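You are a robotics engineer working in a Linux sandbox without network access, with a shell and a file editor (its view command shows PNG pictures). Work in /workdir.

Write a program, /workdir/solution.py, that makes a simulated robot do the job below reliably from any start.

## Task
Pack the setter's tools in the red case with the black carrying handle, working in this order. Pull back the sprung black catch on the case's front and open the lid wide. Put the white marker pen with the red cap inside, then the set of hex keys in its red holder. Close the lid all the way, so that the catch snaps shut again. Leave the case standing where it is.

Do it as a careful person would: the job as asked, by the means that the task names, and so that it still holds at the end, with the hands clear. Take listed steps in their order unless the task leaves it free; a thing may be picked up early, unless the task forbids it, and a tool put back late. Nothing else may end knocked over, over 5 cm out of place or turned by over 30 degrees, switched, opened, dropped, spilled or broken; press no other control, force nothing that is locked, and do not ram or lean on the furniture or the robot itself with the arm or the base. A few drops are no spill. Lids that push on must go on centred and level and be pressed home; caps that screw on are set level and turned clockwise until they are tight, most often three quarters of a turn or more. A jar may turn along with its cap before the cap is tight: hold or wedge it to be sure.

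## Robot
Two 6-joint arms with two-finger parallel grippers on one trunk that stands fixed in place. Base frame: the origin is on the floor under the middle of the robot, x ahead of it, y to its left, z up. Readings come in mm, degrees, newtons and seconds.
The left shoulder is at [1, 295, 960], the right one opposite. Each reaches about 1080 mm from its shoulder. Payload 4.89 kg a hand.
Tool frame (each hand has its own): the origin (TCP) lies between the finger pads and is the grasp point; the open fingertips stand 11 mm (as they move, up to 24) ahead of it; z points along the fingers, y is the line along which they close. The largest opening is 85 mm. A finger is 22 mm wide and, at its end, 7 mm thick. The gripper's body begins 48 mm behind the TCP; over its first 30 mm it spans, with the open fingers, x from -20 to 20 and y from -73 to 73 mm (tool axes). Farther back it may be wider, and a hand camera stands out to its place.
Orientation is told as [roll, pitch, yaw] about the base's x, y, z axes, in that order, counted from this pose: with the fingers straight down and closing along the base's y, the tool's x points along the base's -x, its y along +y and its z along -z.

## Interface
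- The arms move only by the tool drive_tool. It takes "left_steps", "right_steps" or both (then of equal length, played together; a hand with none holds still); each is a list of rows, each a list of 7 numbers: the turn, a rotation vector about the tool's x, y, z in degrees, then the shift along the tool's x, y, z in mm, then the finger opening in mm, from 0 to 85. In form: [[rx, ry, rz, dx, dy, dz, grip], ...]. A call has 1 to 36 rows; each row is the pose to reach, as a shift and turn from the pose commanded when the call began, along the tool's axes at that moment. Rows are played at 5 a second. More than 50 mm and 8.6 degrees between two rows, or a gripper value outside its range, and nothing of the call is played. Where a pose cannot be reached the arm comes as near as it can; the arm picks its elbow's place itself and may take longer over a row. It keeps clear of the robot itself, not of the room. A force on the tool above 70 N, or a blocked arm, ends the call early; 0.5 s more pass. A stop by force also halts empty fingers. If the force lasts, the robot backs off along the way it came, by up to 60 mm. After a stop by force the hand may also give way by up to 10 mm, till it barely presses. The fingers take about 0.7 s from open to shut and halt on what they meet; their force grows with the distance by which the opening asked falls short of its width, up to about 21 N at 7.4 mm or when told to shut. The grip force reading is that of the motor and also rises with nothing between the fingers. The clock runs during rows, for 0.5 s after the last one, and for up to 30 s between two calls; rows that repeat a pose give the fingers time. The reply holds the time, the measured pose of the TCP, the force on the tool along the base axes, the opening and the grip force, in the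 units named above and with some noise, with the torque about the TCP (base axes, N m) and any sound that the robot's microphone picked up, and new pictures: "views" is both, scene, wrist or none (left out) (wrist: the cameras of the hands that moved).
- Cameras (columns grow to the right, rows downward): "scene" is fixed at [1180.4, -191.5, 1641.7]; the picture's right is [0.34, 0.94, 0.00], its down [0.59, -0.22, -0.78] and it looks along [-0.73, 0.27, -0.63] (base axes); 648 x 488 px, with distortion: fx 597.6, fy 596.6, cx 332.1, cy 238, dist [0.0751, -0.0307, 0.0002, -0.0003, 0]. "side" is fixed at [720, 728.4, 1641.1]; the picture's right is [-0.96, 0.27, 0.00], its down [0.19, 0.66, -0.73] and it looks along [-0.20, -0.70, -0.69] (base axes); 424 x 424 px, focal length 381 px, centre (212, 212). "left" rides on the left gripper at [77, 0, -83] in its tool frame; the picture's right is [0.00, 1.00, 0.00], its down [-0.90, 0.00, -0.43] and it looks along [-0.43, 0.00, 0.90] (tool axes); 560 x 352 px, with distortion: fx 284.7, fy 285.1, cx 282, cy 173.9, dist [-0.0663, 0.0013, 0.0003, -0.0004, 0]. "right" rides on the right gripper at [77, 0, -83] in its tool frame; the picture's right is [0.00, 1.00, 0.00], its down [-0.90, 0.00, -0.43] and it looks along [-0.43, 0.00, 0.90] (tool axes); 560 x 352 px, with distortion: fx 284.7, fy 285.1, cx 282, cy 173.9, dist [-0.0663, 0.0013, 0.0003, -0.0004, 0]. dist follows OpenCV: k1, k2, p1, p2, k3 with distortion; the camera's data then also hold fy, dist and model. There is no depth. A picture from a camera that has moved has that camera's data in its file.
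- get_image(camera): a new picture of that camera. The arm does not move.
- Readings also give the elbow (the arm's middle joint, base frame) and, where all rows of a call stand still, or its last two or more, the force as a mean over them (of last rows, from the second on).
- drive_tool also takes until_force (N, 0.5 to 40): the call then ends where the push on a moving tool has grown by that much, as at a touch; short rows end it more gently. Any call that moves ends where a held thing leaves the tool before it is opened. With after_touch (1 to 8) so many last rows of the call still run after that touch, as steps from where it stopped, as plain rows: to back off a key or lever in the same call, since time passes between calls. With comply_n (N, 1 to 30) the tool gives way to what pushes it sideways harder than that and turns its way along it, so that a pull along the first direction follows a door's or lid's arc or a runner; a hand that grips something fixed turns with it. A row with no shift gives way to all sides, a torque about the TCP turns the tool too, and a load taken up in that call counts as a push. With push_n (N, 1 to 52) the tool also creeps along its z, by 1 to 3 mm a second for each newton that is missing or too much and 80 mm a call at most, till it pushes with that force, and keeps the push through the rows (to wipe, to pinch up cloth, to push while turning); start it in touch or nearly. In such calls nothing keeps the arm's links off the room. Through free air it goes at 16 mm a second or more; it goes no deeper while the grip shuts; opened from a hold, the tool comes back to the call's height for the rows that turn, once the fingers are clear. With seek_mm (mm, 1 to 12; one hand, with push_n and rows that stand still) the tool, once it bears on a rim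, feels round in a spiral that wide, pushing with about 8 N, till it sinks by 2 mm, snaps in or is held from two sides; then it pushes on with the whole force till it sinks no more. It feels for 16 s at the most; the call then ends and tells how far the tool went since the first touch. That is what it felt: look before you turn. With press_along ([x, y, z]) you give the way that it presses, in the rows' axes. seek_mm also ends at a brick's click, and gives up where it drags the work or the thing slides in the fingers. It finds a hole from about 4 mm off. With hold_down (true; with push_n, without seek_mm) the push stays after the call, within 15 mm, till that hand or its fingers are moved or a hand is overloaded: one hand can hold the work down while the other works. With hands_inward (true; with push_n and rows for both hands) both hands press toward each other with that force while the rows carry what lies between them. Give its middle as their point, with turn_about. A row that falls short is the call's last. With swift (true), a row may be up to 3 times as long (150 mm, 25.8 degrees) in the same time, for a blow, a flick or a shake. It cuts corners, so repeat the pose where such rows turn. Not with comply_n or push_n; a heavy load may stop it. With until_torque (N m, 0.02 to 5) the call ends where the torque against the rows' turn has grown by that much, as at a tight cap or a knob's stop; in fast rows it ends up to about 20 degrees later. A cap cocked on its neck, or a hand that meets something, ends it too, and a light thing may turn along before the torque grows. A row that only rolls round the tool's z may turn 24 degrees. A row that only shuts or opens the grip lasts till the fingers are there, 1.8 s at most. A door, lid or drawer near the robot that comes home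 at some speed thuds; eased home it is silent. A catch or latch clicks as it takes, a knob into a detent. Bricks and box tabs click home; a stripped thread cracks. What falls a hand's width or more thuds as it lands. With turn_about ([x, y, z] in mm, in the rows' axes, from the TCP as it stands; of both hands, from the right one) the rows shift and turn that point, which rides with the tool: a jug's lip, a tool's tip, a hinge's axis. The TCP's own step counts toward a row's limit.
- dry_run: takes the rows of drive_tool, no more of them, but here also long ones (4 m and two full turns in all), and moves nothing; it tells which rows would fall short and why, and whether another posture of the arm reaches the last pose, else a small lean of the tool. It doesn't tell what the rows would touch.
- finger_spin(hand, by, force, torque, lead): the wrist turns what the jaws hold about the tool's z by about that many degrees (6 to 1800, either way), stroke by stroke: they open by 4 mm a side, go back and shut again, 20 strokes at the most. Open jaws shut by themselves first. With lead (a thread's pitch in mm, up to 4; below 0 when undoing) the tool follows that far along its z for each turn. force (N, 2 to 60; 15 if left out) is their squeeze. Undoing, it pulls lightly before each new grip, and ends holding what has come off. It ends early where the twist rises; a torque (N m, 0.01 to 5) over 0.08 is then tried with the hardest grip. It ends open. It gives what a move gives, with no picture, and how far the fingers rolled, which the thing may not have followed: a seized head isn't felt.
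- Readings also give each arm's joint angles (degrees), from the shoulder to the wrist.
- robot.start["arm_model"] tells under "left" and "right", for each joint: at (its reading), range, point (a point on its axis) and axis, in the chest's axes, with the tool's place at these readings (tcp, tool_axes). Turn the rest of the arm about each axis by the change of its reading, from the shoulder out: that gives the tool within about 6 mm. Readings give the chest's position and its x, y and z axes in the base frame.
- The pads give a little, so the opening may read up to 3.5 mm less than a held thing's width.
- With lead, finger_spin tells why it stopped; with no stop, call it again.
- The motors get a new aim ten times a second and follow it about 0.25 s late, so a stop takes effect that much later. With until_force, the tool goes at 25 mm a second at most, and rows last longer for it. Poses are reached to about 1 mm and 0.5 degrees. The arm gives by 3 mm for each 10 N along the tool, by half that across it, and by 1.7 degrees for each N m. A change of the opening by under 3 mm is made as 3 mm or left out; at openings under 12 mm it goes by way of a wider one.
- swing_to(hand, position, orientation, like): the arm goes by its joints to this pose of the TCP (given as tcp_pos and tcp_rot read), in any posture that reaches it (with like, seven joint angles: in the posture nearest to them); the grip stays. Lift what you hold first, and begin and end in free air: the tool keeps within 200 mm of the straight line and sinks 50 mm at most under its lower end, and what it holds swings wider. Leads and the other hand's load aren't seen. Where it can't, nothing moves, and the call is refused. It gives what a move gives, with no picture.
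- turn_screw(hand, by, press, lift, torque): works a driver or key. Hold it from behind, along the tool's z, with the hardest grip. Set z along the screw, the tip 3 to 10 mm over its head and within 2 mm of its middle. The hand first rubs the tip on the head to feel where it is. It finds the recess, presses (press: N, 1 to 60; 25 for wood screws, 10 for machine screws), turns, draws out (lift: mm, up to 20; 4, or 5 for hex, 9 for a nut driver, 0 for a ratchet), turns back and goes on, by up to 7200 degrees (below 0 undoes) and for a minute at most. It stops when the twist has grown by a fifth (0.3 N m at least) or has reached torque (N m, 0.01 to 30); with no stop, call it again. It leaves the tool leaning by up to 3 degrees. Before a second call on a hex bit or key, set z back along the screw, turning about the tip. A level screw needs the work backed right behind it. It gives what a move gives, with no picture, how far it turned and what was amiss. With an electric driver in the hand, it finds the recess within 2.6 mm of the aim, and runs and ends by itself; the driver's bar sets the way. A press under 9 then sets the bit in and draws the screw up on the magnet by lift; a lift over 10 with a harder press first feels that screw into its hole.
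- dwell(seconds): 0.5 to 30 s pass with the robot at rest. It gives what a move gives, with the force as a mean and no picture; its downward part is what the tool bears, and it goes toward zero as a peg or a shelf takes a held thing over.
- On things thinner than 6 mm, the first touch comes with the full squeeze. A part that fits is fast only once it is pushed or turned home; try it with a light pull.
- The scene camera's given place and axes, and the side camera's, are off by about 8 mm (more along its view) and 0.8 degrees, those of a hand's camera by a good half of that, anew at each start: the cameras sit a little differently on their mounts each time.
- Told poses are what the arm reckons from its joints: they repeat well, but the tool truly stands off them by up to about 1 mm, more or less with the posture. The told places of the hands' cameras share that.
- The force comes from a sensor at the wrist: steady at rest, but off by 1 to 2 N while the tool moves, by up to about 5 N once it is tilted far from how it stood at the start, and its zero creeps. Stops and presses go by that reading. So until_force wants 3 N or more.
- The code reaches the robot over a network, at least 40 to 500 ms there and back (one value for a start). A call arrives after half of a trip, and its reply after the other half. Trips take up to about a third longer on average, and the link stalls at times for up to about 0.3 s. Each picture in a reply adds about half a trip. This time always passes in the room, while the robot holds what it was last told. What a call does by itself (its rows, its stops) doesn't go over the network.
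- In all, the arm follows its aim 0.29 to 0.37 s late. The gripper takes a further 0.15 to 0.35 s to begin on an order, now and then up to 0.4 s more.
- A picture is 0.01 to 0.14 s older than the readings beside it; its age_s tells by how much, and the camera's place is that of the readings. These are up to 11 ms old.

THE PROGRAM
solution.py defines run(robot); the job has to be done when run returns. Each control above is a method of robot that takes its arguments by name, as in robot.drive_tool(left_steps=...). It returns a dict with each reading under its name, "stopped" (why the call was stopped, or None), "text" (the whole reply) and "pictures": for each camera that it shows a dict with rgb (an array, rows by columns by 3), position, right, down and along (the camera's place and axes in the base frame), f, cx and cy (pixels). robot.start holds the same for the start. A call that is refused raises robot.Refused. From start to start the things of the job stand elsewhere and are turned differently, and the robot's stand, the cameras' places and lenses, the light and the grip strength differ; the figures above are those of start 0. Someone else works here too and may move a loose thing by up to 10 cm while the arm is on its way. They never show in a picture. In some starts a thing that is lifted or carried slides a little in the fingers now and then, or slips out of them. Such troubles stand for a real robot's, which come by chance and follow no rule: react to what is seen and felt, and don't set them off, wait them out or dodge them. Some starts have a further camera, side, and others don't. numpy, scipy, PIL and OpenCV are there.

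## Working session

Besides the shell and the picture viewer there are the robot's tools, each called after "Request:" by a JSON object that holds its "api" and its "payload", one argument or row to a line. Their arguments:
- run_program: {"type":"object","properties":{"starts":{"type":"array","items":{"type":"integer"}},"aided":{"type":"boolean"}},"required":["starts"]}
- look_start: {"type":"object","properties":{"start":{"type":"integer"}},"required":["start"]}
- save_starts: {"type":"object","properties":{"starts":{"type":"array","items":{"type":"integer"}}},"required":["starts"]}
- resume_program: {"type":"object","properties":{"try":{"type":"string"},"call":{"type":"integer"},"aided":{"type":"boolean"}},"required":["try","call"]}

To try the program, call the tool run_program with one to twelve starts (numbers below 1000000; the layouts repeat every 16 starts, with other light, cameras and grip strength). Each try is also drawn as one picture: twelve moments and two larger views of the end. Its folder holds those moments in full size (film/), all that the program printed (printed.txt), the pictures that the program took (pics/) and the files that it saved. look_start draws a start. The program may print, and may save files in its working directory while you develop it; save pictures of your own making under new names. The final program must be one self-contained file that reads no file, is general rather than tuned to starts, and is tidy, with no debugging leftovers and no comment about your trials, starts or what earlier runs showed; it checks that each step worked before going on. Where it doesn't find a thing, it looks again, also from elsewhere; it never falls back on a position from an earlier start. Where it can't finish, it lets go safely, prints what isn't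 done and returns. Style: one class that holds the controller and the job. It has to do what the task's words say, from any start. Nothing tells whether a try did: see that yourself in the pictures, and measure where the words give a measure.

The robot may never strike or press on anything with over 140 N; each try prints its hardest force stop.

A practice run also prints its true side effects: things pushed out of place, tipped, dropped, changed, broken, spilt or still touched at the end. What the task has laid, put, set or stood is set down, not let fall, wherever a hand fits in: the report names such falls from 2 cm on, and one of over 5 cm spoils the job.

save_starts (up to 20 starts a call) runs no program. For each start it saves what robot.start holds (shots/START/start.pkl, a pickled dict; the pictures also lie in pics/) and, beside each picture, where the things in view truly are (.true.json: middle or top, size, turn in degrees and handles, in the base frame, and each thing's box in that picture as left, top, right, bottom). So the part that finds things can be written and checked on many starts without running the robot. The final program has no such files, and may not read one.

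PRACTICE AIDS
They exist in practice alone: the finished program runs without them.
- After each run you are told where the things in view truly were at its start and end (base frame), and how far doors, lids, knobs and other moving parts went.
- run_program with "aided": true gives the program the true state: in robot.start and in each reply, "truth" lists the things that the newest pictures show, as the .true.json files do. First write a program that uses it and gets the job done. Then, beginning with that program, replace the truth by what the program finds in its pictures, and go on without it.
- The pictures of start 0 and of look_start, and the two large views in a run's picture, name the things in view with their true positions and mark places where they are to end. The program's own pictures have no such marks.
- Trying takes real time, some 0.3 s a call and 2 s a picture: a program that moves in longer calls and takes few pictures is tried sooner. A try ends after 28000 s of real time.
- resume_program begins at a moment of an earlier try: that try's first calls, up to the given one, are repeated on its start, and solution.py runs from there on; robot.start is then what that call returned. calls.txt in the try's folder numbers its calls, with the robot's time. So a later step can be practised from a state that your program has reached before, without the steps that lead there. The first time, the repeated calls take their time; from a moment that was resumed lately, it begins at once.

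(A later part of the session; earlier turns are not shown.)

```bash
cd /workdir; cat dev/mk.sh dev/mkd.sh dev/dbg.py dev/drop.py dev/mkr.py dev/e8.py dev/cl.py dev/lv.py dev/t4.py
```

```text
#!/bin/bash
cd /workdir; cat dev/main.py dev/dbg.py > solution.py; python3 -c "import ast;ast.parse(open('solution.py').read())"
#!/bin/bash
cd /workdir; (cat dev/main.py dev/dbg.py; echo "SEED = ${1:-0}"; cat dev/drop.py) > solution.py; python3 -c "import ast;ast.parse(open('solution.py').read())"


# ---- development wrapper ----
import time as _time, pickle as _pickle, traceback as _tb
np.set_printoptions(precision=1, suppress=True, linewidth=170)
_fit_edges = fit_edges
_last = {}; _troubles = []; _print = print
def print(*a, **k):
    if a and isinstance(a[0], str) and a[0].startswith(("Trouble", "Done", "Not done", "Cannot")): _troubles.append(a[0].split(": ")[-1])
    with open("trace.txt", "a") as f: _print(*a, file=f)
def fit_edges(*a, **k):
    r = _fit_edges(*a, **k); _last["agree"] = r[1]; return r

_fit_mount = fit_mount; _shared = shared_rays
def shared_rays(*a):
    r = list(_shared(*a)); _last["pairs"] = [len(q[2]) for q in r]; return r
def fit_mount(*a):
    r = _fit_mount(*a); _last["mount"] = (round(float(r[1]), 2), _last["pairs"]); _pickle.dump((a[1:], r), open(f"cal{int(a[3][0][1, 3] > 0)}.pkl", "wb")); return r

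class Dbg(Packer):
    def __init__(s, robot):
        super().__init__(robot); s.T = {}; s.note(robot.start); s.log = []; s.npic = 0; s.ncall = 0
    def note(s, reply):
        for t in reply.get("truth") or []: s.T[t["name"]] = t
    def say(s, *a): print(f"[{s.readings['time_s']:.0f}s c{s.ncall}]", *a)
    def ctrue(s):
        T = s.T
        if "welding tip case" not in T or "tip case lid" not in T: return None
        return T
    def play(s, hand, poses, **o):
        r = super().play(hand, poses, **o); s.note(r); s.ncall += (len(poses) + 35) // 36
        if r["stopped"] and "until_force" not in o: s.say("STOP", r["stopped"])
        if "heard" in r["text"]: s.say([l for l in r["text"].splitlines() if "heard" in l])
        return r
    def look(s, hand):
        v = super().look(hand)
        s.log.append(dict(hand=hand, call=s.ncall, tcp=s.tcp(hand), op=s.readings[hand + "_opening"], mount=s.mount[hand], gains=s.gains[hand],
            pic=s.readings["pictures"][hand], case=None if s.case is None else s.case.copy(), carton=s.carton, truth=dict(s.T),
            held=s.held and {k: v for k, v in s.held.items() if k != "probes"}, packed=dict(s.packed)))
        return v
    def check_hold(s, hand):
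        h = s.held
        try: super().check_hold(hand)
        except RuntimeError:
            tcp = s.tcp(hand)[:3, 3]; t = s.readings["time_s"] - s.tgrip; C = np.linalg.inv(level_frame(s.case))
            s.say("SLIP", h["item"]["name"], "after %.1fs" % t, "from origin", tcp - h["origin"][:3, 3], "in case", apply(C, tcp), s.readings["stopped"]); s.slipped = h["item"]["name"]
            raise
    def calibrate(s, hand):
        super().calibrate(hand)
        e = np.linalg.inv(CAMERA) @ s.mount[hand]
        s.say("cal", hand, e[:3, 3], "rot", [round(float(x), 2) for x in Rotation.from_matrix(e[:3, :3]).as_rotvec(degrees=True)], _last.get("mount"))
    def measure_case(s, view, *a, **k):
        ok = super().measure_case(view, *a, **k)
        s.say("case L%d" % (len(s.log) - 1), ok, s.case, round(_last["agree"], 2), "lid true", s.T.get("tip case lid", {}).get("now", ""))
        return ok
    def measure_carton(s, views):
        super().measure_carton(views); s.say("carton", s.carton)
    def find_item(s, view, item, levels, centre, radius):
        r = super().find_item(view, item, levels, centre, radius); t = s.T.get(item["name"])
        s.say("find L%d" % (len(s.log) - 1), item["name"], r and (r["level"], r["frame"][:3, 3], round(float(np.degrees(np.arctan2(r["frame"][1, 0], r["frame"][0, 0]))), 1), r["stretch"], round(float(r["rank"]), 2)),
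              r and r["face"][2, 3], "true", t and (t.get("centre"), t.get("yaw"), t.get("tilt")))
        return r
    def feel(s, hand, goal, force=5):
        r = super().feel(hand, goal, force); s.say("feel left", round(r, 1), s.readings["stopped"] and "touch", s.readings[hand + "_wrist_force"]); return r
    def set_opening(s, hand, opening):
        r = super().set_opening(hand, opening); s.tgrip = s.readings["time_s"]; s.say("open", hand, round(opening, 1), "->", r, s.readings[hand + "_grip_force"]); return r
    def plan_grasp(s, item, seen):
        r = super().plan_grasp(item, seen); s.say("grasp", r and (apply(np.linalg.inv(seen["frame"]), r[0][:3, 3]), hand_angles(r[0]), float(r[1]), "room", round(float(s.hand_clearances([r[0]], r[1])[0]), 1))); return r
    def plan_nudge(s, item, seen):
        r = super().plan_nudge(item, seen); s.say("nudge", r and (apply(np.linalg.inv(seen["frame"]), r[0][:3, 3]), hand_angles(r[0]), "room", s.hand_clearances(r, 0))); return r
    def inspect_item(s, item, rough):
        r = super().inspect_item(item, rough); t = s.T.get(item["name"]); s.log[-1]["clutter"] = s.clutter and s.clutter.data; s.log[-1]["seen"] = r
        s.say("inspect L%d" % (len(s.log) - 1), r and (r["level"], r["frame"][:3, 3], round(float(heading(r["frame"]))), "slope", round(float(np.degrees(np.arcsin(r["frame"][2, 0]))))), "clutter", s.clutter and s.clutter.n, "true", t and (t.get("centre"), t.get("yaw"), t.get("tilt"), t.get("foot_top_z"))); return r
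    def plan_place(s, *a):
        r = super().plan_place(*a); loc = np.linalg.inv(level_frame(s.case)) @ r[0]
        s.say("place", loc[:3, 3], hand_angles(loc), "room", round(s.hand_clearances([r[0]], r[1], s.held)[0], 1)); return r
    def measure_seat(s, view):
        b = s.held["seat"]; r = super().measure_seat(view); a = s.held["seat"]
        s.say("seat L%d" % (len(s.log) - 1), b[:3, 3], "->", a[:3, 3], "tilt", round(np.degrees(np.arcsin(a[2, 0])), 1), r, "true", s.T.get(s.held["item"]["name"]) and apply(np.linalg.inv(s.tcp(s.held["hand"])), s.T[s.held["item"]["name"]]["centre"])); return r

def run(robot):
    p = Dbg(robot); t = _time.process_time()
    try: p.run()
    except Exception: _tb.print_exc(file=__import__("sys").stdout)
    p.say("cpu", round(_time.process_time() - t), "packed", {k: v[0][:3, 3] for k, v in p.packed.items()})
    _print(" ".join(_troubles)[-600:])
    _pickle.dump(p.log, open("log.pkl", "wb"))


# ---- staged releases, to test the recovery ----
STAGED = 3
_Base = Dbg
class Dbg(_Base):
    def __init__(s, robot):
        super().__init__(robot); s.rng = np.random.default_rng(int(abs(s.tcp("left")[0, 3]) * 1000) + SEED); s.left = {"marker pen": STAGED, "hex key set": STAGED}; s.stage = False
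    def place(s, *a):
        s.stage = True
        try: super().place(*a)
        finally: s.stage = False
    def play(s, hand, poses, **o):
        if s.stage and s.held and not o and s.left[s.held["item"]["name"]] and len(poses) > 3:
            far = [k for k, q in enumerate(poses[:-1]) if np.linalg.norm(q[:2, 3] - s.case[:2]) < 260 and q[2, 3] > s.case[2] + 70]
            if far:
                k = min(far[s.rng.integers(len(far))], 30); name = s.held["item"]["name"]; s.left[name] -= 1
                origin = np.linalg.inv(s.aim[hand]); chunk = poses[:k + 3]
                rows = [[*Rotation.from_matrix(q[:3, :3]).as_rotvec(degrees=True).tolist(), *q[:3, 3].tolist(), 0.0 if i < k else s.held["width"] + 8] for i, q in enumerate(origin @ np.array(chunk))]
                r = s.robot.drive_tool(**{hand + "_steps": rows}); s.readings.update(r); s.aim[hand] = s.tcp(hand); s.ncall += 1
                r = super().play(hand, [s.aim[hand]] * 4, views="both"); t = s.T.get(name)
                s.say("STAGED", name, "at", apply(np.linalg.inv(level_frame(s.case)), chunk[k][:3, 3]), "-> case", apply(np.linalg.inv(level_frame(s.case)), t["centre"]), round(t["yaw"] - s.case[3]),
                      "carton", apply(np.linalg.inv(level_frame(s.carton)), t["centre"]), t["yaw"], "tilt", t["tilt"], t["foot_top_z"])
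                return r
        return super().play(hand, poses, **o)
"""mkr.py RUN CALL STEP [extra.py]: solution.py that resumes RUN after CALL with a fallen tool (STEP m or h)"""
import sys,pickle,base64,numpy as np
run,call,step=sys.argv[1],int(sys.argv[2]),sys.argv[3]
L=[e for e in pickle.load(open(f'runs/{run}/log.pkl','rb')) if e['call']<=call]; e=L[-1]
st=dict(case=e['case'],carton=e['carton'],packed=e['packed'],mount={q['hand']:q['mount'] for q in L},gains={q['hand']:q['gains'] for q in L})
start=pickle.load(open(f"shots/{int(run.split('start')[1])%16}/start.pkl",'rb'))
blob=base64.b64encode(pickle.dumps((st,start['arm_model']))).decode()
open('solution.py','w').write(open('dev/main.py').read()+open('dev/dbg.py').read()+(open(sys.argv[4]).read() if len(sys.argv)>4 else '')+f'''
_run0 = run
def run(robot):
    import base64
    st, model = _pickle.loads(base64.b64decode("{blob}"))
    robot.start.setdefault("arm_model", model); robot.start.setdefault("pictures", {{}})
    init = Dbg.__init__
    def patched(s, robot):
        init(s, robot); s.case, s.carton, s.packed = st["case"], st["carton"], st["packed"]; s.mount.update(st["mount"]); s.gains.update(st["gains"])
        s.gains["scene"] = np.ones(3); s.tgrip = 0
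        s.dropped[{"'marker pen'" if step=='m' else "'hex key set'"}] = s.tcp({"'left'" if step=='m' else "'right'"})[:3, 3]
        s.opening = dict.fromkeys(SIDES, 84.0); s.let_go()
        s.find_case = s.open_lid = lambda: None
        if {step=='h'}:
            pack = s.pack; s.pack = lambda item, **k: item is MARKER or pack(item, **k)
    Dbg.__init__ = patched
    _run0(robot)
''')

def _exp(s):
    h = "left"; s.park(h); s.opening[h] = 0
    def tr():
        s.play(h, [s.aim[h]] * 2, views="both"); t = s.T["marker pen"]; return t["centre"], t["yaw"], t["tilt"]
    def flush():
        c, yaw, _ = tr()
        for x in (-35, 35, -35):
            p = hand_pose((c[0] + x, 235, 820 + 3), roll=0, pitch=-35, yaw=-90) @ pose((0, 0, -tip_reach(0))); p = shifted(p, z=822.5 - lowest_tip(p, 0))
            s.travel(h, backed(p, 140)); s.move(h, backed(p, 30)); s.feel(h, p); s.feel(h, shifted(p, y=-65), 3); s.move(h, shifted(s.tcp(h), y=20), backed(p, 140))
        return tr()
    for end, skew, off, run in VARIANTS:
        c, yaw, tilt = tr(); ground = pose((c[0], c[1], 820), yaw=(yaw + 90) % 180 - 90)
        tilted = pose(roll=-35) @ hand_pose(yaw=-90 - end * skew) @ pose((0, 0, -tip_reach(0))); tilted = shifted(tilted, z=2.5 - lowest_tip(tilted, 0))
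        ymin = min(apply(tilted, pad_points(k, 0))[:, 1].min() for k in (-1, 1))
        a = ground @ shifted(tilted, end * (68 + 20), -8.25 + off - ymin); b = shifted(a, *(ground[:3, 0] * -end * (run + 12)))
        s.travel(h, backed(a, 140)); s.move(h, backed(a, 50)); l1 = s.feel(h, a, 4); l2 = s.feel(h, b, 8); r = tr()
        s.move(h, shifted(s.tcp(h), 5 * end, 5), backed(shifted(s.tcp(h), 5 * end, 5), 140))
        _print(end, skew, off, "before", c, yaw, tilt, "left", round(l1), round(l2), "after", r); flush()
Dbg.run = _exp
VARIANTS = [(-1, 15, 1.5, 60), (1, 15, 1.5, 60), (-1, 15, 4, 60), (1, 15, 4, 60), (-1, 30, 1.5, 60), (1, 30, 1.5, 60)]
"""cl.py run:idx ... -> clutter overlays"""
import sys; sys.path.insert(0,'dev')
from ov import *
ims=[]
for a in sys.argv[1:]:
    run,i=a.split(':'); e=load(run)[int(i)]; v=mkview(e); s=1.4
    im=cv2.resize(np.ascontiguousarray(e['pic']['rgb'][...,::-1]),None,fx=s,fy=s,interpolation=cv2.INTER_CUBIC)
    C=e.get('clutter'); top=np.full((493,493,3),60,np.uint8); c=e['seen']['frame'][:3,3]
    if C is not None:
        tops={}
        for x,y,z in C: tops[x,y]=max(z,tops.get((x,y),0))
        P=np.array([(*k,z) for k,z in tops.items()]); col=cv2.applyColorMap(np.uint8(np.clip((P[:,2]-820)*2,0,255))[:,None],cv2.COLORMAP_JET)[:,0]
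        for p,q,k in zip(project(v,P)[0],P,col):
            cv2.circle(im,tuple(np.int32((p+.5)*s)),1,k.tolist(),-1); cv2.circle(top,tuple(np.int32((q-c)[1::-1]*1.7+246)),2,k.tolist(),-1)
    B=apply(e['seen']['frame'],corners(e['seen']['box'])); cv2.polylines(top,[cv2.convexHull(np.int32((B-c)[:,1::-1]*1.7+246))],True,(255,255,255))
    ims.append(np.hstack([im,top]))
cv2.imwrite('view/m.png',np.vstack(ims))
"""lv.py LOG cols scale idx... -> view/m.png"""
import sys,pickle,cv2,numpy as np
L=pickle.load(open(sys.argv[1] if sys.argv[1].endswith('pkl') else f'runs/{sys.argv[1]}/log.pkl','rb')); cols=int(sys.argv[2]); sc=float(sys.argv[3])
ims=[]
for i in map(int,sys.argv[4:]):
    im=cv2.resize(np.ascontiguousarray(L[i]['pic']['rgb'][...,::-1]),None,fx=sc,fy=sc,interpolation=cv2.INTER_CUBIC)
    cv2.putText(im,f'L{i}',(4,16),0,0.55,(0,255,255),1); ims.append(im)
while len(ims)%cols: ims.append(np.zeros_like(ims[0]))
cv2.imwrite('view/m.png',np.vstack([np.hstack(ims[k:k+cols]) for k in range(0,len(ims),cols)]))
import sys,pickle,glob,time; sys.path.insert(0,'dev')
from ov import *
from t1 import Fake
def packer(run,i):
    e=load(run)[i]; st=pickle.load(open(f"shots/{int(run.split('start')[1])%16}/start.pkl",'rb')); p=Packer(Fake(st))
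    p.case=e['case'].copy(); p.carton=e['carton']; p.packed=e['packed']; p.held=e['held']; p.mount[e['hand']]=e['mount']; p.gains[e['hand']]=e['gains']
    p.readings[e['hand']+'_tcp_pos']=e['tcp'][:3,3]; p.readings[e['hand']+'_tcp_rot']=hand_angles(e['tcp']); p.readings[e['hand']+'_opening']=e['op']

    return p,e
if __name__=='__main__':
    p,e=packer('011_start3',11); h='left'
    t=time.time(); goal,op=p.plan_place(True); print(time.time()-t); above=p.within_reach(h,shifted(goal,z=85)); start=backed(e['tcp'],140)
    for hh in (130,190):
      route=[start,shifted(start,z=951+hh-start[2,3]),shifted(above,z=951+hh-above[2,3]),above]
      for a,b in zip(route,route[1:]):
        print([(int(p.hand_clearances([s],16,p.held)[0]),int(p.arm_clearance(h,s))) for s in steps_between(a,b,25)])
    print(p.posture(h,above)[0], p.robot.start['arm_model'][h]['range'])
```

```bash
cd /workdir; bash dev/mk.sh; grep -n "SLIP" runs/019_start109/trace.txt runs/019_start114/trace.txt; sed -n 48,60p runs/019_start109/calls.txt | cut -c1-200; head -20 runs/020_start109/trace.txt | cut -c1-250
```

```text
runs/019_start109/trace.txt:27:[104s c53] SLIP marker pen after 6.9s from origin [-44.4 -88.  233.6] in case [ 56.3 299.2 129.6] stopped in row 11 (left hand): the held thing left the tool; the commanded pose is now the measured one
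runs/019_start114/trace.txt:27:[117s c53] SLIP marker pen after 6.4s from origin [  0.5   0.1 214.5] in case [-70.6 313.8 111.2] stopped in row 5 (left hand): the held thing left the tool; the commanded pose is now the measured one
48 94.6 s drive_tool
49 95.7 s drive_tool
50 97.6 s drive_tool
51 98.7 s drive_tool
52 101.6 s drive_tool
53 104.5 s drive_tool
54 106.2 s drive_tool
55 108.7 s drive_tool
56 109.8 s drive_tool
57 111.6 s drive_tool
58 112.7 s drive_tool
59 114.6 s drive_tool
60 115.8 s drive_tool
[107s c1] open left 84.0 -> 84.0 0.0
[111s c3] open right 85.0 -> 85.3 0.1
[114s c6] find L0 marker pen ('bench', array([647.5, 160.1, 828.9]), 0.8, 1, 1.81) 5.0 true ([649.0, 159.0, 830.0], 1.0, 54)
[132s c17] find L5 marker pen ('bench', array([648.5, 160.1, 828.9]), 0.8, 1, 1.91) 5.0 true ([649.0, 159.0, 830.0], 1.0, 54)
[132s c17] inspect L5 ('bench', array([648.1, 159.6, 828.9]), 1, 'slope', 0) clutter 10526 true ([649.0, 159.0, 830.0], 1.0, 54, [816.0, 844.0])
[132s c17] grasp None
[132s c17] nudge (array([-85. ,  16.2,  18. ]), array([ -0. , -35. , -89.2]), 'room', array([ 2.3,  0.6, 30.9]))
[147s c20] feel left 0.6 None [-1.0, 0.6, -0.6]
[148s c21] feel left 0.8 None [-1.2, 0.5, -0.7]
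[151s c22] feel left 0.3 None [-1.7, 0.2, -0.5]
[162s c26] find L6 marker pen ('bench', array([665.7, 161.3, 828.9]), -1.5, 1, 1.77) 5.0 true ([666.0, 160.0, 830.0], -2.0, 54)
[181s c37] find L11 marker pen ('bench', array([665.7, 160.8, 828.9]), -1.5, 1, 1.94) 5.0 true ([666.0, 160.0, 830.0], -2.0, 54)
[181s c37] inspect L11 ('bench', array([665.8, 160.8, 828.9]), -1, 'slope', 0) clutter 8883 true ([666.0, 160.0, 830.0], -2.0, 54, [816.0, 844.0])
[181s c37] grasp None
[181s c37] nudge (array([-85. ,   8.4,  18.9]), array([-0. , 15. , 88.5]), 'room', array([-1.6, -2.6,  9.7]))
[196s c40] feel left 0.3 None [-0.3, -0.2, -1.4]
[197s c41] feel left 0.7 None [-1.1, -0.1, -0.8]
[200s c42] feel left 0.5 None [-0.7, -0.2, -1.7]
[210s c46] find L12 marker pen ('bench', array([687.1, 162.3, 828.9]), -2.2, 1, 1.77) 5.0 true ([688.0, 161.0, 830.0], -3.0, 54)
[229s c57] find L17 marker pen ('bench', array([688.1, 161.8, 828.9]), -2.2, 1, 1.89) 5.0 true ([688.0, 161.0, 830.0], -3.0, 54)
```

Request:
{"api": "run_program", "payload": {
  "starts": [200,201,202,203,204,205,206,207,208,209,210,211],
  "aided": true
}}

```text
start 200: the program ran to its end; ended at 259 s after 100 calls; force stops 0; side effects: none; picture: runs/022_start200/film.png
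truly, at the start (base frame, mm): tip case lid middle [640.0, -76.0, 1026.0], turned to -0.0 degrees (shut 0.0, open 100.0); marker pen middle [628.0, 213.0, 829.0], turned 129.0 degrees; welding tip case middle [642.0, -77.0, 983.0], turned -113.0 degrees; hex key set middle [686.0, -442.0, 834.0], turned 136.0 degrees; tip case catch middle [569.0, -45.0, 1003.0], turned to -0.0 degrees (shut 0.0, open 40.0)
truly, at the end (base frame, mm): tip case lid middle [637.0, -76.0, 1026.0], turned to -0.0 degrees (shut 0.0, open 100.0); marker pen middle [646.0, -46.0, 963.0], turned -153.0 degrees; welding tip case middle [639.0, -76.0, 983.0], turned -113.0 degrees; hex key set middle [629.0, -117.0, 968.0], turned -153.0 degrees; tip case catch middle [565.0, -45.0, 1003.0], turned to -0.0 degrees (shut 0.0, open 40.0); round table power switch middle [831.0, 252.0, 872.0], turned to 0.0 degrees (shut 0.0, open 90.0)
truly, parts that move: tip case lid turns from 0 (shut) to 100 (open) degrees: -0 at the start, -0 to 100 on the way, -0 at the end; tip case catch turns from 0 (shut) to 40 (open) degrees: -0 at the start, -0 to 38.3 on the way, -0 at the end; round table power switch turns from 0 (shut) to 90 (open) degrees: 0 at the start, 0 to 0 on the way, 0 at the end; round table index button slides from 0 (shut) to 4 (open) mm: -0 at the start, -0 to -0 on the way, -0 at the end; first press button slides from 0 (shut) to 4 (open) mm: -0 at the start, -0 to -0 on the way, -0 at the end; reset button slides from 0 (shut) to 4 (open) mm: -0 at the start, -0 to -0 on the way, -0 at the end; upper bench drawer slides from 0 (shut) to 360 (open) mm: 0 at the start, 0 to 0 on the way, 0 at the end; jog button slides from 0 (shut) to 4 (open) mm: -0 at the start, -0 to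 -0 on the way, -0 at the end
both tools are in the case and its catch is shut.

start 201: the program ran to its end; ended at 227 s after 102 calls; force stops 0; side effects: none; picture: runs/022_start201/film.png
truly, at the start (base frame, mm): tip case lid middle [693.0, 56.0, 1026.0], turned to -0.0 degrees (shut 0.0, open 100.0); marker pen middle [683.0, 409.0, 829.0], turned -167.0 degrees; welding tip case middle [695.0, 56.0, 983.0], turned -93.0 degrees; hex key set middle [625.0, -536.0, 834.0], turned -63.0 degrees; tip case catch middle [615.0, 60.0, 1003.0], turned to -0.0 degrees (shut 0.0, open 40.0)
truly, at the end (base frame, mm): tip case lid middle [689.0, 57.0, 1026.0], turned to -0.0 degrees (shut 0.0, open 100.0); marker pen middle [690.0, 88.0, 963.0], turned -133.0 degrees; welding tip case middle [691.0, 56.0, 983.0], turned -93.0 degrees; hex key set middle [693.0, 13.0, 968.0], turned 47.0 degrees; tip case catch middle [611.0, 60.0, 1003.0], turned to -0.0 degrees (shut 0.0, open 40.0); round table power switch middle [831.0, 302.0, 872.0], turned to 0.0 degrees (shut 0.0, open 90.0); round table index button middle [831.0, 241.0, 865.0], slid to -0.0 (shut 0.0, open 4.0)
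truly, parts that move: tip case lid turns from 0 (shut) to 100 (open) degrees: -0 at the start, -0 to 100 on the way, -0 at the end; tip case catch turns from 0 (shut) to 40 (open) degrees: -0 at the start, -0 to 38.2 on the way, -0 at the end; round table power switch turns from 0 (shut) to 90 (open) degrees: 0 at the start, 0 to 0 on the way, 0 at the end; round table index button slides from 0 (shut) to 4 (open) mm: -0 at the start, -0 to -0 on the way, -0 at the end; gauge plunger slides from 0 (shut) to 70 (open) mm: 0 at the start, 0 to 0 on the way, 0 at the end; small round table turns from 0 (shut) to 360 (open) degrees: -0 at the start, -0 to -0 on the way, -0 at the end; reset button slides from 0 (shut) to 4 (open) mm: -0 at the start, -0 to -0 on the way, -0 at the end; first press button slides from 0 (shut) to 4 (open) mm: -0 at the start, -0 to -0 on the way, -0 at the end
both tools are in the case and its catch is shut.

start 202: the program ran to its end; ended at 241 s after 100 calls; force stops 0; side effects: none; picture: runs/022_start202/film.png
truly, at the start (base frame, mm): tip case lid middle [612.0, 26.0, 1026.0], turned to -0.0 degrees (shut 0.0, open 100.0); marker pen middle [598.0, 374.0, 829.0], turned -56.0 degrees; welding tip case middle [614.0, 26.0, 983.0], turned -106.0 degrees; hex key set middle [554.0, -430.0, 834.0], turned 114.0 degrees; tip case catch middle [537.0, 47.0, 1003.0], turned to -0.0 degrees (shut 0.0, open 40.0)
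truly, at the end (base frame, mm): tip case lid middle [610.0, 26.0, 1026.0], turned to -0.0 degrees (shut 0.0, open 100.0); marker pen middle [619.0, 56.0, 963.0], turned 35.0 degrees; welding tip case middle [611.0, 26.0, 983.0], turned -105.0 degrees; hex key set middle [603.0, -17.0, 968.0], turned -145.0 degrees; tip case catch middle [534.0, 47.0, 1003.0], turned to -0.0 degrees (shut 0.0, open 40.0); round table power switch middle [781.0, 302.0, 872.0], turned to 0.0 degrees (shut 0.0, open 90.0); round table index button middle [781.0, 241.0, 865.0], slid to -0.0 (shut 0.0, open 4.0)
truly, parts that move: tip case lid turns from 0 (shut) to 100 (open) degrees: -0 at the start, -0 to 100 on the way, -0 at the end; tip case catch turns from 0 (shut) to 40 (open) degrees: -0 at the start, -0 to 35.5 on the way, -0 at the end; round table power switch turns from 0 (shut) to 90 (open) degrees: 0 at the start, 0 to 0 on the way, 0 at the end; round table index button slides from 0 (shut) to 4 (open) mm: -0 at the start, -0 to -0 on the way, -0 at the end; gauge plunger slides from 0 (shut) to 70 (open) mm: 0 at the start, 0 to 0 on the way, 0 at the end; small round table turns from 0 (shut) to 360 (open) degrees: -0 at the start, -0 to -0 on the way, -0 at the end; upper bench drawer slides from 0 (shut) to 360 (open) mm: 0 at the start, 0 to 0 on the way, 0 at the end; first press button slides from 0 (shut) to 4 (open) mm: -0 at the start, -0 to -0 on the way, -0 at the end
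both tools are in the case and its catch is shut.

start 203: the program ran to its end; ended at 224 s after 100 calls; force stops 0; side effects: none; picture: runs/022_start203/film.png
truly, at the start (base frame, mm): tip case lid middle [646.0, 49.0, 1026.0], turned to -0.0 degrees (shut 0.0, open 100.0); marker pen middle [660.0, 256.0, 829.0], turned 144.0 degrees; welding tip case middle [647.0, 48.0, 983.0], turned -132.0 degrees; hex key set middle [674.0, -362.0, 834.0], turned -175.0 degrees; tip case catch middle [587.0, 102.0, 1003.0], turned to -0.0 degrees (shut 0.0, open 40.0)
truly, at the end (base frame, mm): tip case lid middle [644.0, 50.0, 1026.0], turned to -0.0 degrees (shut 0.0, open 100.0); marker pen middle [665.0, 74.0, 963.0], turned -172.0 degrees; welding tip case middle [646.0, 49.0, 983.0], turned -132.0 degrees; hex key set middle [620.0, 20.0, 968.0], turned -172.0 degrees; tip case catch middle [586.0, 103.0, 1003.0], turned to -0.0 degrees (shut 0.0, open 40.0); round table power switch middle [781.0, 302.0, 872.0], turned to 0.0 degrees (shut 0.0, open 90.0); round table index button middle [781.0, 241.0, 865.0], slid to -0.0 (shut 0.0, open 4.0)
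truly, parts that move: tip case lid turns from 0 (shut) to 100 (open) degrees: -0 at the start, -0 to 100 on the way, -0 at the end; tip case catch turns from 0 (shut) to 40 (open) degrees: -0 at the start, -0 to 37.2 on the way, -0 at the end; round table power switch turns from 0 (shut) to 90 (open) degrees: 0 at the start, 0 to 0 on the way, 0 at the end; round table index button slides from 0 (shut) to 4 (open) mm: -0 at the start, -0 to -0 on the way, -0 at the end; gauge plunger slides from 0 (shut) to 70 (open) mm: 0 at the start, 0 to 0 on the way, 0 at the end; first press button slides from 0 (shut) to 4 (open) mm: -0 at the start, -0 to -0 on the way, -0 at the end; reset button slides from 0 (shut) to 4 (open) mm: -0 at the start, -0 to -0 on the way, -0 at the end; arbor press ram slides from 0 (shut) to 42 (open) mm: 0 at the start, 0 to 0 on the way, 0 at the end
both tools are in the case and its catch is shut.

start 204: the program ran to its end; ended at 229 s after 100 calls; force stops 0; side effects: none; picture: runs/022_start204/film.png
truly, at the start (base frame, mm): tip case lid middle [756.0, 115.0, 1026.0], turned to -0.0 degrees (shut 0.0, open 100.0); marker pen middle [754.0, 296.0, 829.0], turned 5.0 degrees; welding tip case middle [758.0, 115.0, 983.0], turned -65.0 degrees; hex key set middle [701.0, -263.0, 834.0], turned -60.0 degrees; tip case catch middle [686.0, 82.0, 1003.0], turned to -0.0 degrees (shut 0.0, open 40.0)
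truly, at the end (base frame, mm): tip case lid middle [757.0, 114.0, 1026.0], turned to -0.0 degrees (shut 0.0, open 100.0); marker pen middle [743.0, 142.0, 962.0], turned -25.0 degrees; welding tip case middle [758.0, 115.0, 983.0], turned -65.0 degrees; hex key set middle [771.0, 71.0, 968.0], turned -25.0 degrees; tip case catch middle [686.0, 82.0, 1003.0], turned to -0.0 degrees (shut 0.0, open 40.0); round table power switch middle [881.0, 402.0, 872.0], turned to 0.0 degrees (shut 0.0, open 90.0); round table index button middle [881.0, 341.0, 865.0], slid to -0.0 (shut 0.0, open 4.0); bare studded flange middle [885.0, -315.0, 837.0], turned -98.0 degrees; taped carton middle [750.0, 100.0, 885.0], turned -90.0 degrees
truly, parts that move: tip case lid turns from 0 (shut) to 100 (open) degrees: -0 at the start, -0 to 100 on the way, -0 at the end; tip case catch turns from 0 (shut) to 40 (open) degrees: -0 at the start, -0 to 38.9 on the way, -0 at the end; round table index button slides from 0 (shut) to 4 (open) mm: -0 at the start, -0 to -0 on the way, -0 at the end; round table power switch turns from 0 (shut) to 90 (open) degrees: 0 at the start, 0 to 0 on the way, 0 at the end; first press button slides from 0 (shut) to 4 (open) mm: -0 at the start, -0 to -0 on the way, -0 at the end; gauge plunger slides from 0 (shut) to 70 (open) mm: 0 at the start, 0 to 0 on the way, 0 at the end; scale power button slides from 0 (shut) to 4 (open) mm: -0 at the start, -0 to -0 on the way, -0 at the end; reset button slides from 0 (shut) to 4 (open) mm: -0 at the start, -0 to -0 on the way, -0 at the end
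both tools are in the case and its catch is shut.

start 205: the program ran to its end; ended at 228 s after 100 calls; force stops 0; side effects: none; picture: runs/022_start205/film.png
truly, at the start (base frame, mm): tip case lid middle [693.0, 16.0, 1026.0], turned to -0.0 degrees (shut 0.0, open 100.0); marker pen middle [697.0, 403.0, 829.0], turned 12.0 degrees; welding tip case middle [695.0, 16.0, 983.0], turned -72.0 degrees; hex key set middle [725.0, -407.0, 834.0], turned -109.0 degrees; tip case catch middle [619.0, -9.0, 1003.0], turned to -0.0 degrees (shut 0.0, open 40.0)
truly, at the end (base frame, mm): tip case lid middle [690.0, 18.0, 1026.0], turned to -0.0 degrees (shut 0.0, open 100.0); marker pen middle [680.0, 45.0, 963.0], turned -32.0 degrees; welding tip case middle [692.0, 18.0, 983.0], turned -72.0 degrees; hex key set middle [701.0, -30.0, 968.0], turned 158.0 degrees; tip case catch middle [616.0, -7.0, 1003.0], turned to -0.0 degrees (shut 0.0, open 40.0); round table power switch middle [831.0, 302.0, 872.0], turned to 0.0 degrees (shut 0.0, open 90.0); round table index button middle [831.0, 241.0, 865.0], slid to -0.0 (shut 0.0, open 4.0)
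truly, parts that move: tip case lid turns from 0 (shut) to 100 (open) degrees: -0 at the start, -0 to 100 on the way, -0 at the end; tip case catch turns from 0 (shut) to 40 (open) degrees: -0 at the start, -0 to 38.5 on the way, -0 at the end; round table power switch turns from 0 (shut) to 90 (open) degrees: 0 at the start, 0 to 0 on the way, 0 at the end; round table index button slides from 0 (shut) to 4 (open) mm: -0 at the start, -0 to -0 on the way, -0 at the end; gauge plunger slides from 0 (shut) to 70 (open) mm: 0 at the start, 0 to 0 on the way, 0 at the end; small round table turns from 0 (shut) to 360 (open) degrees: -0 at the start, -0 to -0 on the way, -0 at the end; first press button slides from 0 (shut) to 4 (open) mm: -0 at the start, -0 to -0 on the way, -0 at the end; reset button slides from 0 (shut) to 4 (open) mm: -0 at the start, -0 to -0 on the way, -0 at the end
both tools are in the case and its catch is shut.

start 206: the program ran to its end; ended at 420 s after 198 calls; force stops 0; side effects: none; picture: runs/022_start206/film.png
truly, at the start (base frame, mm): tip case lid middle [669.0, 50.0, 1026.0], turned to -0.0 degrees (shut 0.0, open 100.0); marker pen middle [623.0, 458.0, 829.0], turned 103.0 degrees; welding tip case middle [671.0, 50.0, 983.0], turned -60.0 degrees; hex key set middle [576.0, -373.0, 834.0], turned -41.0 degrees; tip case catch middle [602.0, 10.0, 1003.0], turned to -0.0 degrees (shut 0.0, open 40.0)
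truly, at the end (base frame, mm): tip case lid middle [664.0, 46.0, 1026.0], turned to -0.0 degrees (shut 0.0, open 100.0); marker pen middle [650.0, 74.0, 964.0], turned 159.0 degrees; welding tip case middle [666.0, 47.0, 983.0], turned -61.0 degrees; hex key set middle [684.0, 2.0, 968.0], turned -21.0 degrees; tip case catch middle [596.0, 8.0, 1003.0], turned to -0.0 degrees (shut 0.0, open 40.0); round table power switch middle [831.0, 352.0, 872.0], turned to 0.0 degrees (shut 0.0, open 90.0); round table index button middle [831.0, 291.0, 865.0], slid to -0.0 (shut 0.0, open 4.0)
truly, parts that move: tip case lid turns from 0 (shut) to 100 (open) degrees: -0 at the start, -0 to 100 on the way, -0 at the end; tip case catch turns from 0 (shut) to 40 (open) degrees: -0 at the start, -0 to 38.4 on the way, -0 at the end; round table power switch turns from 0 (shut) to 90 (open) degrees: 0 at the start, 0 to 0 on the way, 0 at the end; round table index button slides from 0 (shut) to 4 (open) mm: -0 at the start, -0 to -0 on the way, -0 at the end; gauge plunger slides from 0 (shut) to 70 (open) mm: 0 at the start, 0 to 0 on the way, 0 at the end; small round table turns from 0 (shut) to 360 (open) degrees: -0 at the start, -0 to -0 on the way, -0 at the end; upper bench drawer slides from 0 (shut) to 360 (open) mm: 0 at the start, 0 to 0 on the way, 0 at the end; first press button slides from 0 (shut) to 4 (open) mm: -0 at the start, -0 to -0 on the way, -0 at the end
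the marker pen slipped out of the fingers. the hex key set slipped out of the fingers. the hex key set slipped out of the fingers. the case is not where it was. the case is not where it was. both tools are in the case and its catch is shut.

start 207: the program ran to its end; ended at 218 s after 100 calls; force stops 0; side effects: none; picture: runs/022_start207/film.png
truly, at the start (base frame, mm): tip case lid middle [546.0, 24.0, 1026.0], turned to -0.0 degrees (shut 0.0, open 100.0); marker pen middle [536.0, 374.0, 829.0], turned 145.0 degrees; welding tip case middle [548.0, 24.0, 983.0], turned -114.0 degrees; hex key set middle [551.0, -235.0, 834.0], turned -153.0 degrees; tip case catch middle [475.0, 55.0, 1003.0], turned to -0.0 degrees (shut 0.0, open 40.0)
truly, at the end (base frame, mm): tip case lid middle [545.0, 25.0, 1026.0], turned to -0.0 degrees (shut 0.0, open 100.0); marker pen middle [556.0, 55.0, 963.0], turned -153.0 degrees; welding tip case middle [546.0, 25.0, 983.0], turned -113.0 degrees; hex key set middle [533.0, -15.0, 968.0], turned -153.0 degrees; tip case catch middle [473.0, 57.0, 1003.0], turned to -0.0 degrees (shut 0.0, open 40.0); round table power switch middle [731.0, 302.0, 872.0], turned to 0.0 degrees (shut 0.0, open 90.0)
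truly, parts that move: tip case lid turns from 0 (shut) to 100 (open) degrees: -0 at the start, -0 to 100 on the way, -0 at the end; tip case catch turns from 0 (shut) to 40 (open) degrees: -0 at the start, -0 to 36.8 on the way, -0 at the end; round table power switch turns from 0 (shut) to 90 (open) degrees: 0 at the start, 0 to 0 on the way, 0 at the end; round table index button slides from 0 (shut) to 4 (open) mm: -0 at the start, -0 to -0 on the way, -0 at the end; gauge plunger slides from 0 (shut) to 70 (open) mm: 0 at the start, 0 to 0 on the way, 0 at the end; small round table turns from 0 (shut) to 360 (open) degrees: -0 at the start, -0 to -0 on the way, -0 at the end; upper bench drawer slides from 0 (shut) to 360 (open) mm: 0 at the start, 0 to 0 on the way, 0 at the end; first press button slides from 0 (shut) to 4 (open) mm: -0 at the start, -0 to -0 on the way, -0 at the end
both tools are in the case and its catch is shut.

start 208: the program ran to its end; ended at 239 s after 100 calls; force stops 0; side effects: none; picture: runs/022_start208/film.png
truly, at the start (base frame, mm): tip case lid middle [632.0, 13.0, 1026.0], turned to -0.0 degrees (shut 0.0, open 100.0); marker pen middle [669.0, 386.0, 829.0], turned -163.0 degrees; welding tip case middle [633.0, 12.0, 983.0], turned -128.0 degrees; hex key set middle [469.0, -300.0, 834.0], turned -154.0 degrees; tip case catch middle [570.0, 61.0, 1003.0], turned to -0.0 degrees (shut 0.0, open 40.0)
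truly, at the end (base frame, mm): tip case lid middle [628.0, 16.0, 1026.0], turned to -0.0 degrees (shut 0.0, open 100.0); marker pen middle [645.0, 42.0, 963.0], turned -167.0 degrees; welding tip case middle [629.0, 15.0, 983.0], turned -127.0 degrees; hex key set middle [607.0, -22.0, 968.0], turned -167.0 degrees; tip case catch middle [565.0, 63.0, 1003.0], turned to -0.0 degrees (shut 0.0, open 40.0); round table power switch middle [781.0, 302.0, 872.0], turned to 0.0 degrees (shut 0.0, open 90.0); round table index button middle [781.0, 241.0, 865.0], slid to -0.0 (shut 0.0, open 4.0)
truly, parts that move: tip case lid turns from 0 (shut) to 100 (open) degrees: -0 at the start, -0 to 100 on the way, -0 at the end; tip case catch turns from 0 (shut) to 40 (open) degrees: -0 at the start, -0 to 34.1 on the way, -0 at the end; round table power switch turns from 0 (shut) to 90 (open) degrees: 0 at the start, 0 to 0 on the way, 0 at the end; round table index button slides from 0 (shut) to 4 (open) mm: -0 at the start, -0 to -0 on the way, -0 at the end; gauge plunger slides from 0 (shut) to 70 (open) mm: 0 at the start, 0 to 0 on the way, 0 at the end; small round table turns from 0 (shut) to 360 (open) degrees: -0 at the start, -0 to -0 on the way, -0 at the end; upper bench drawer slides from 0 (shut) to 360 (open) mm: 0 at the start, 0 to 0 on the way, 0 at the end; lower bench drawer slides from 0 (shut) to 360 (open) mm: 0 at the start, 0 to 0 on the way, 0 at the end
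both tools are in the case and its catch is shut.

start 209: the program ran to its end; ended at 216 s after 100 calls; force stops 0; side effects: none; picture: runs/022_start209/film.png
truly, at the start (base frame, mm): tip case lid middle [694.0, 53.0, 1026.0], turned to -0.0 degrees (shut 0.0, open 100.0); marker pen middle [695.0, 254.0, 829.0], turned 26.0 degrees; welding tip case middle [696.0, 53.0, 983.0], turned -98.0 degrees; hex key set middle [662.0, -542.0, 834.0], turned 63.0 degrees; tip case catch middle [617.0, 64.0, 1003.0], turned to -0.0 degrees (shut 0.0, open 40.0)
truly, at the end (base frame, mm): tip case lid middle [690.0, 53.0, 1026.0], turned to -0.0 degrees (shut 0.0, open 100.0); marker pen middle [695.0, 84.0, 963.0], turned 43.0 degrees; welding tip case middle [691.0, 53.0, 983.0], turned -98.0 degrees; hex key set middle [689.0, 7.0, 968.0], turned 42.0 degrees; tip case catch middle [612.0, 64.0, 1003.0], turned to -0.0 degrees (shut 0.0, open 40.0); round table power switch middle [831.0, 302.0, 872.0], turned to 0.0 degrees (shut 0.0, open 90.0); round table index button middle [831.0, 241.0, 865.0], slid to -0.0 (shut 0.0, open 4.0)
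truly, parts that move: tip case lid turns from 0 (shut) to 100 (open) degrees: -0 at the start, -0 to 100 on the way, -0 at the end; tip case catch turns from 0 (shut) to 40 (open) degrees: -0 at the start, -0 to 36.1 on the way, -0 at the end; round table power switch turns from 0 (shut) to 90 (open) degrees: 0 at the start, 0 to 0 on the way, 0 at the end; round table index button slides from 0 (shut) to 4 (open) mm: -0 at the start, -0 to -0 on the way, -0 at the end; gauge plunger slides from 0 (shut) to 70 (open) mm: 0 at the start, 0 to 0 on the way, 0 at the end; scale power button slides from 0 (shut) to 4 (open) mm: -0 at the start, -0 to -0 on the way, -0 at the end; reset button slides from 0 (shut) to 4 (open) mm: -0 at the start, -0 to -0 on the way, -0 at the end; jog button slides from 0 (shut) to 4 (open) mm: -0 at the start, -0 to -0 on the way, -0 at the end
both tools are in the case and its catch is shut.

start 210: the program ran to its end; ended at 261 s after 100 calls; force stops 0; side effects: none; picture: runs/022_start210/film.png
truly, at the start (base frame, mm): tip case lid middle [673.0, 59.0, 1026.0], turned to -0.0 degrees (shut 0.0, open 100.0); marker pen middle [677.0, 383.0, 829.0], turned -67.0 degrees; welding tip case middle [675.0, 59.0, 983.0], turned -104.0 degrees; hex key set middle [463.0, -341.0, 834.0], turned 66.0 degrees; tip case catch middle [597.0, 78.0, 1003.0], turned to -0.0 degrees (shut 0.0, open 40.0)
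truly, at the end (base frame, mm): tip case lid middle [671.0, 59.0, 1026.0], turned to -0.0 degrees (shut 0.0, open 100.0); marker pen middle [679.0, 89.0, 963.0], turned 37.0 degrees; welding tip case middle [672.0, 59.0, 983.0], turned -103.0 degrees; hex key set middle [666.0, 16.0, 968.0], turned 37.0 degrees; tip case catch middle [595.0, 77.0, 1003.0], turned to -0.0 degrees (shut 0.0, open 40.0); round table power switch middle [781.0, 302.0, 872.0], turned to 0.0 degrees (shut 0.0, open 90.0); round table index button middle [781.0, 241.0, 865.0], slid to -0.0 (shut 0.0, open 4.0); steel flange middle [837.0, 525.0, 891.0], turned -90.0 degrees; bare studded flange middle [785.0, -415.0, 837.0], turned -98.0 degrees
truly, parts that move: tip case lid turns from 0 (shut) to 100 (open) degrees: -0 at the start, -0 to 100 on the way, -0 at the end; tip case catch turns from 0 (shut) to 40 (open) degrees: -0 at the start, -0 to 37 on the way, -0 at the end; round table power switch turns from 0 (shut) to 90 (open) degrees: 0 at the start, 0 to 0 on the way, 0 at the end; round table index button slides from 0 (shut) to 4 (open) mm: -0 at the start, -0 to -0 on the way, -0 at the end; gauge plunger slides from 0 (shut) to 70 (open) mm: 0 at the start, 0 to 0 on the way, 0 at the end; small round table turns from 0 (shut) to 360 (open) degrees: -0 at the start, -0 to -0 on the way, -0 at the end; upper bench drawer slides from 0 (shut) to 360 (open) mm: 0 at the start, 0 to 0 on the way, 0 at the end; lower bench drawer slides from 0 (shut) to 360 (open) mm: 0 at the start, 0 to 0 on the way, 0 at the end
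both tools are in the case and its catch is shut.

start 211: the program ran to its end; ended at 640 s after 272 calls; force stops 0; side effects: none; picture: runs/022_start211/film.png
truly, at the start (base frame, mm): tip case lid middle [644.0, -96.0, 1026.0], turned to -0.0 degrees (shut 0.0, open 100.0); marker pen middle [652.0, 298.0, 829.0], turned 86.0 degrees; welding tip case middle [646.0, -96.0, 983.0], turned -112.0 degrees; hex key set middle [475.0, -264.0, 834.0], turned -6.0 degrees; tip case catch middle [572.0, -67.0, 1003.0], turned to -0.0 degrees (shut 0.0, open 40.0)
truly, at the end (base frame, mm): tip case lid middle [738.0, -134.0, 1084.0], turned to 100.0 degrees (shut 0.0, open 100.0); marker pen middle [816.0, 118.0, 829.0], turned 180.0 degrees; welding tip case middle [647.0, -97.0, 983.0], turned -112.0 degrees; hex key set middle [475.0, -264.0, 834.0], turned -6.0 degrees; round table index button middle [781.0, 191.0, 865.0], slid to -0.0 (shut 0.0, open 4.0); round table power switch middle [781.0, 252.0, 872.0], turned to 0.0 degrees (shut 0.0, open 90.0); stud middle [861.0, 74.0, 840.0], turned -87.0 degrees; steel cup middle [860.0, 69.0, 845.0], turned -90.0 degrees; stud middle [850.0, 60.0, 841.0], turned 88.0 degrees; stud middle [838.0, 69.0, 831.0], turned 174.0 degrees; stud middle [868.0, 69.0, 831.0], turned 174.0 degrees; stud middle [853.0, 70.0, 831.0], turned -6.0 degrees; stud middle [883.0, 70.0, 831.0], turned -6.0 degrees; scale power button middle [986.0, 78.0, 861.0], slid to -0.0 (shut 0.0, open 4.0); scale tare button middle [986.0, 32.0, 861.0], slid to -0.0 (shut 0.0, open 4.0); stud middle [905.0, -16.0, 827.0], turned 120.0 degrees
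truly, parts that move: tip case lid turns from 0 (shut) to 100 (open) degrees: -0 at the start, -0 to 100 on the way, 100 at the end; tip case catch turns from 0 (shut) to 40 (open) degrees: -0 at the start, -0 to 28.2 on the way, -0 at the end; round table power switch turns from 0 (shut) to 90 (open) degrees: 0 at the start, 0 to 0 on the way, 0 at the end; round table index button slides from 0 (shut) to 4 (open) mm: -0 at the start, -0 to -0 on the way, -0 at the end; gauge plunger slides from 0 (shut) to 70 (open) mm: 0 at the start, 0 to 0 on the way, 0 at the end; small round table turns from 0 (shut) to 360 (open) degrees: -0 at the start, -0 to -0 on the way, -0 at the end; scale power button slides from 0 (shut) to 4 (open) mm: -0 at the start, -0 to -0 on the way, -0 at the end; scale tare button slides from 0 (shut) to 4 (open) mm: -0 at the start, -0 to -0 on the way, -0 at the end
the marker pen slipped out of the fingers. the marker pen slipped out of the fingers. the fingers met something above the marker pen. the fingers met something above the marker pen. there is no room to take the marker pen. the fingers met something above the marker pen. the fingers met something above the marker pen. the fingers met something above the marker pen. the fingers met something above the marker pen. the fingers met something above the marker pen. the fingers met something above the marker pen. packing the marker pen, packing the hex key set, closing the lid, clearing the hands.
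```

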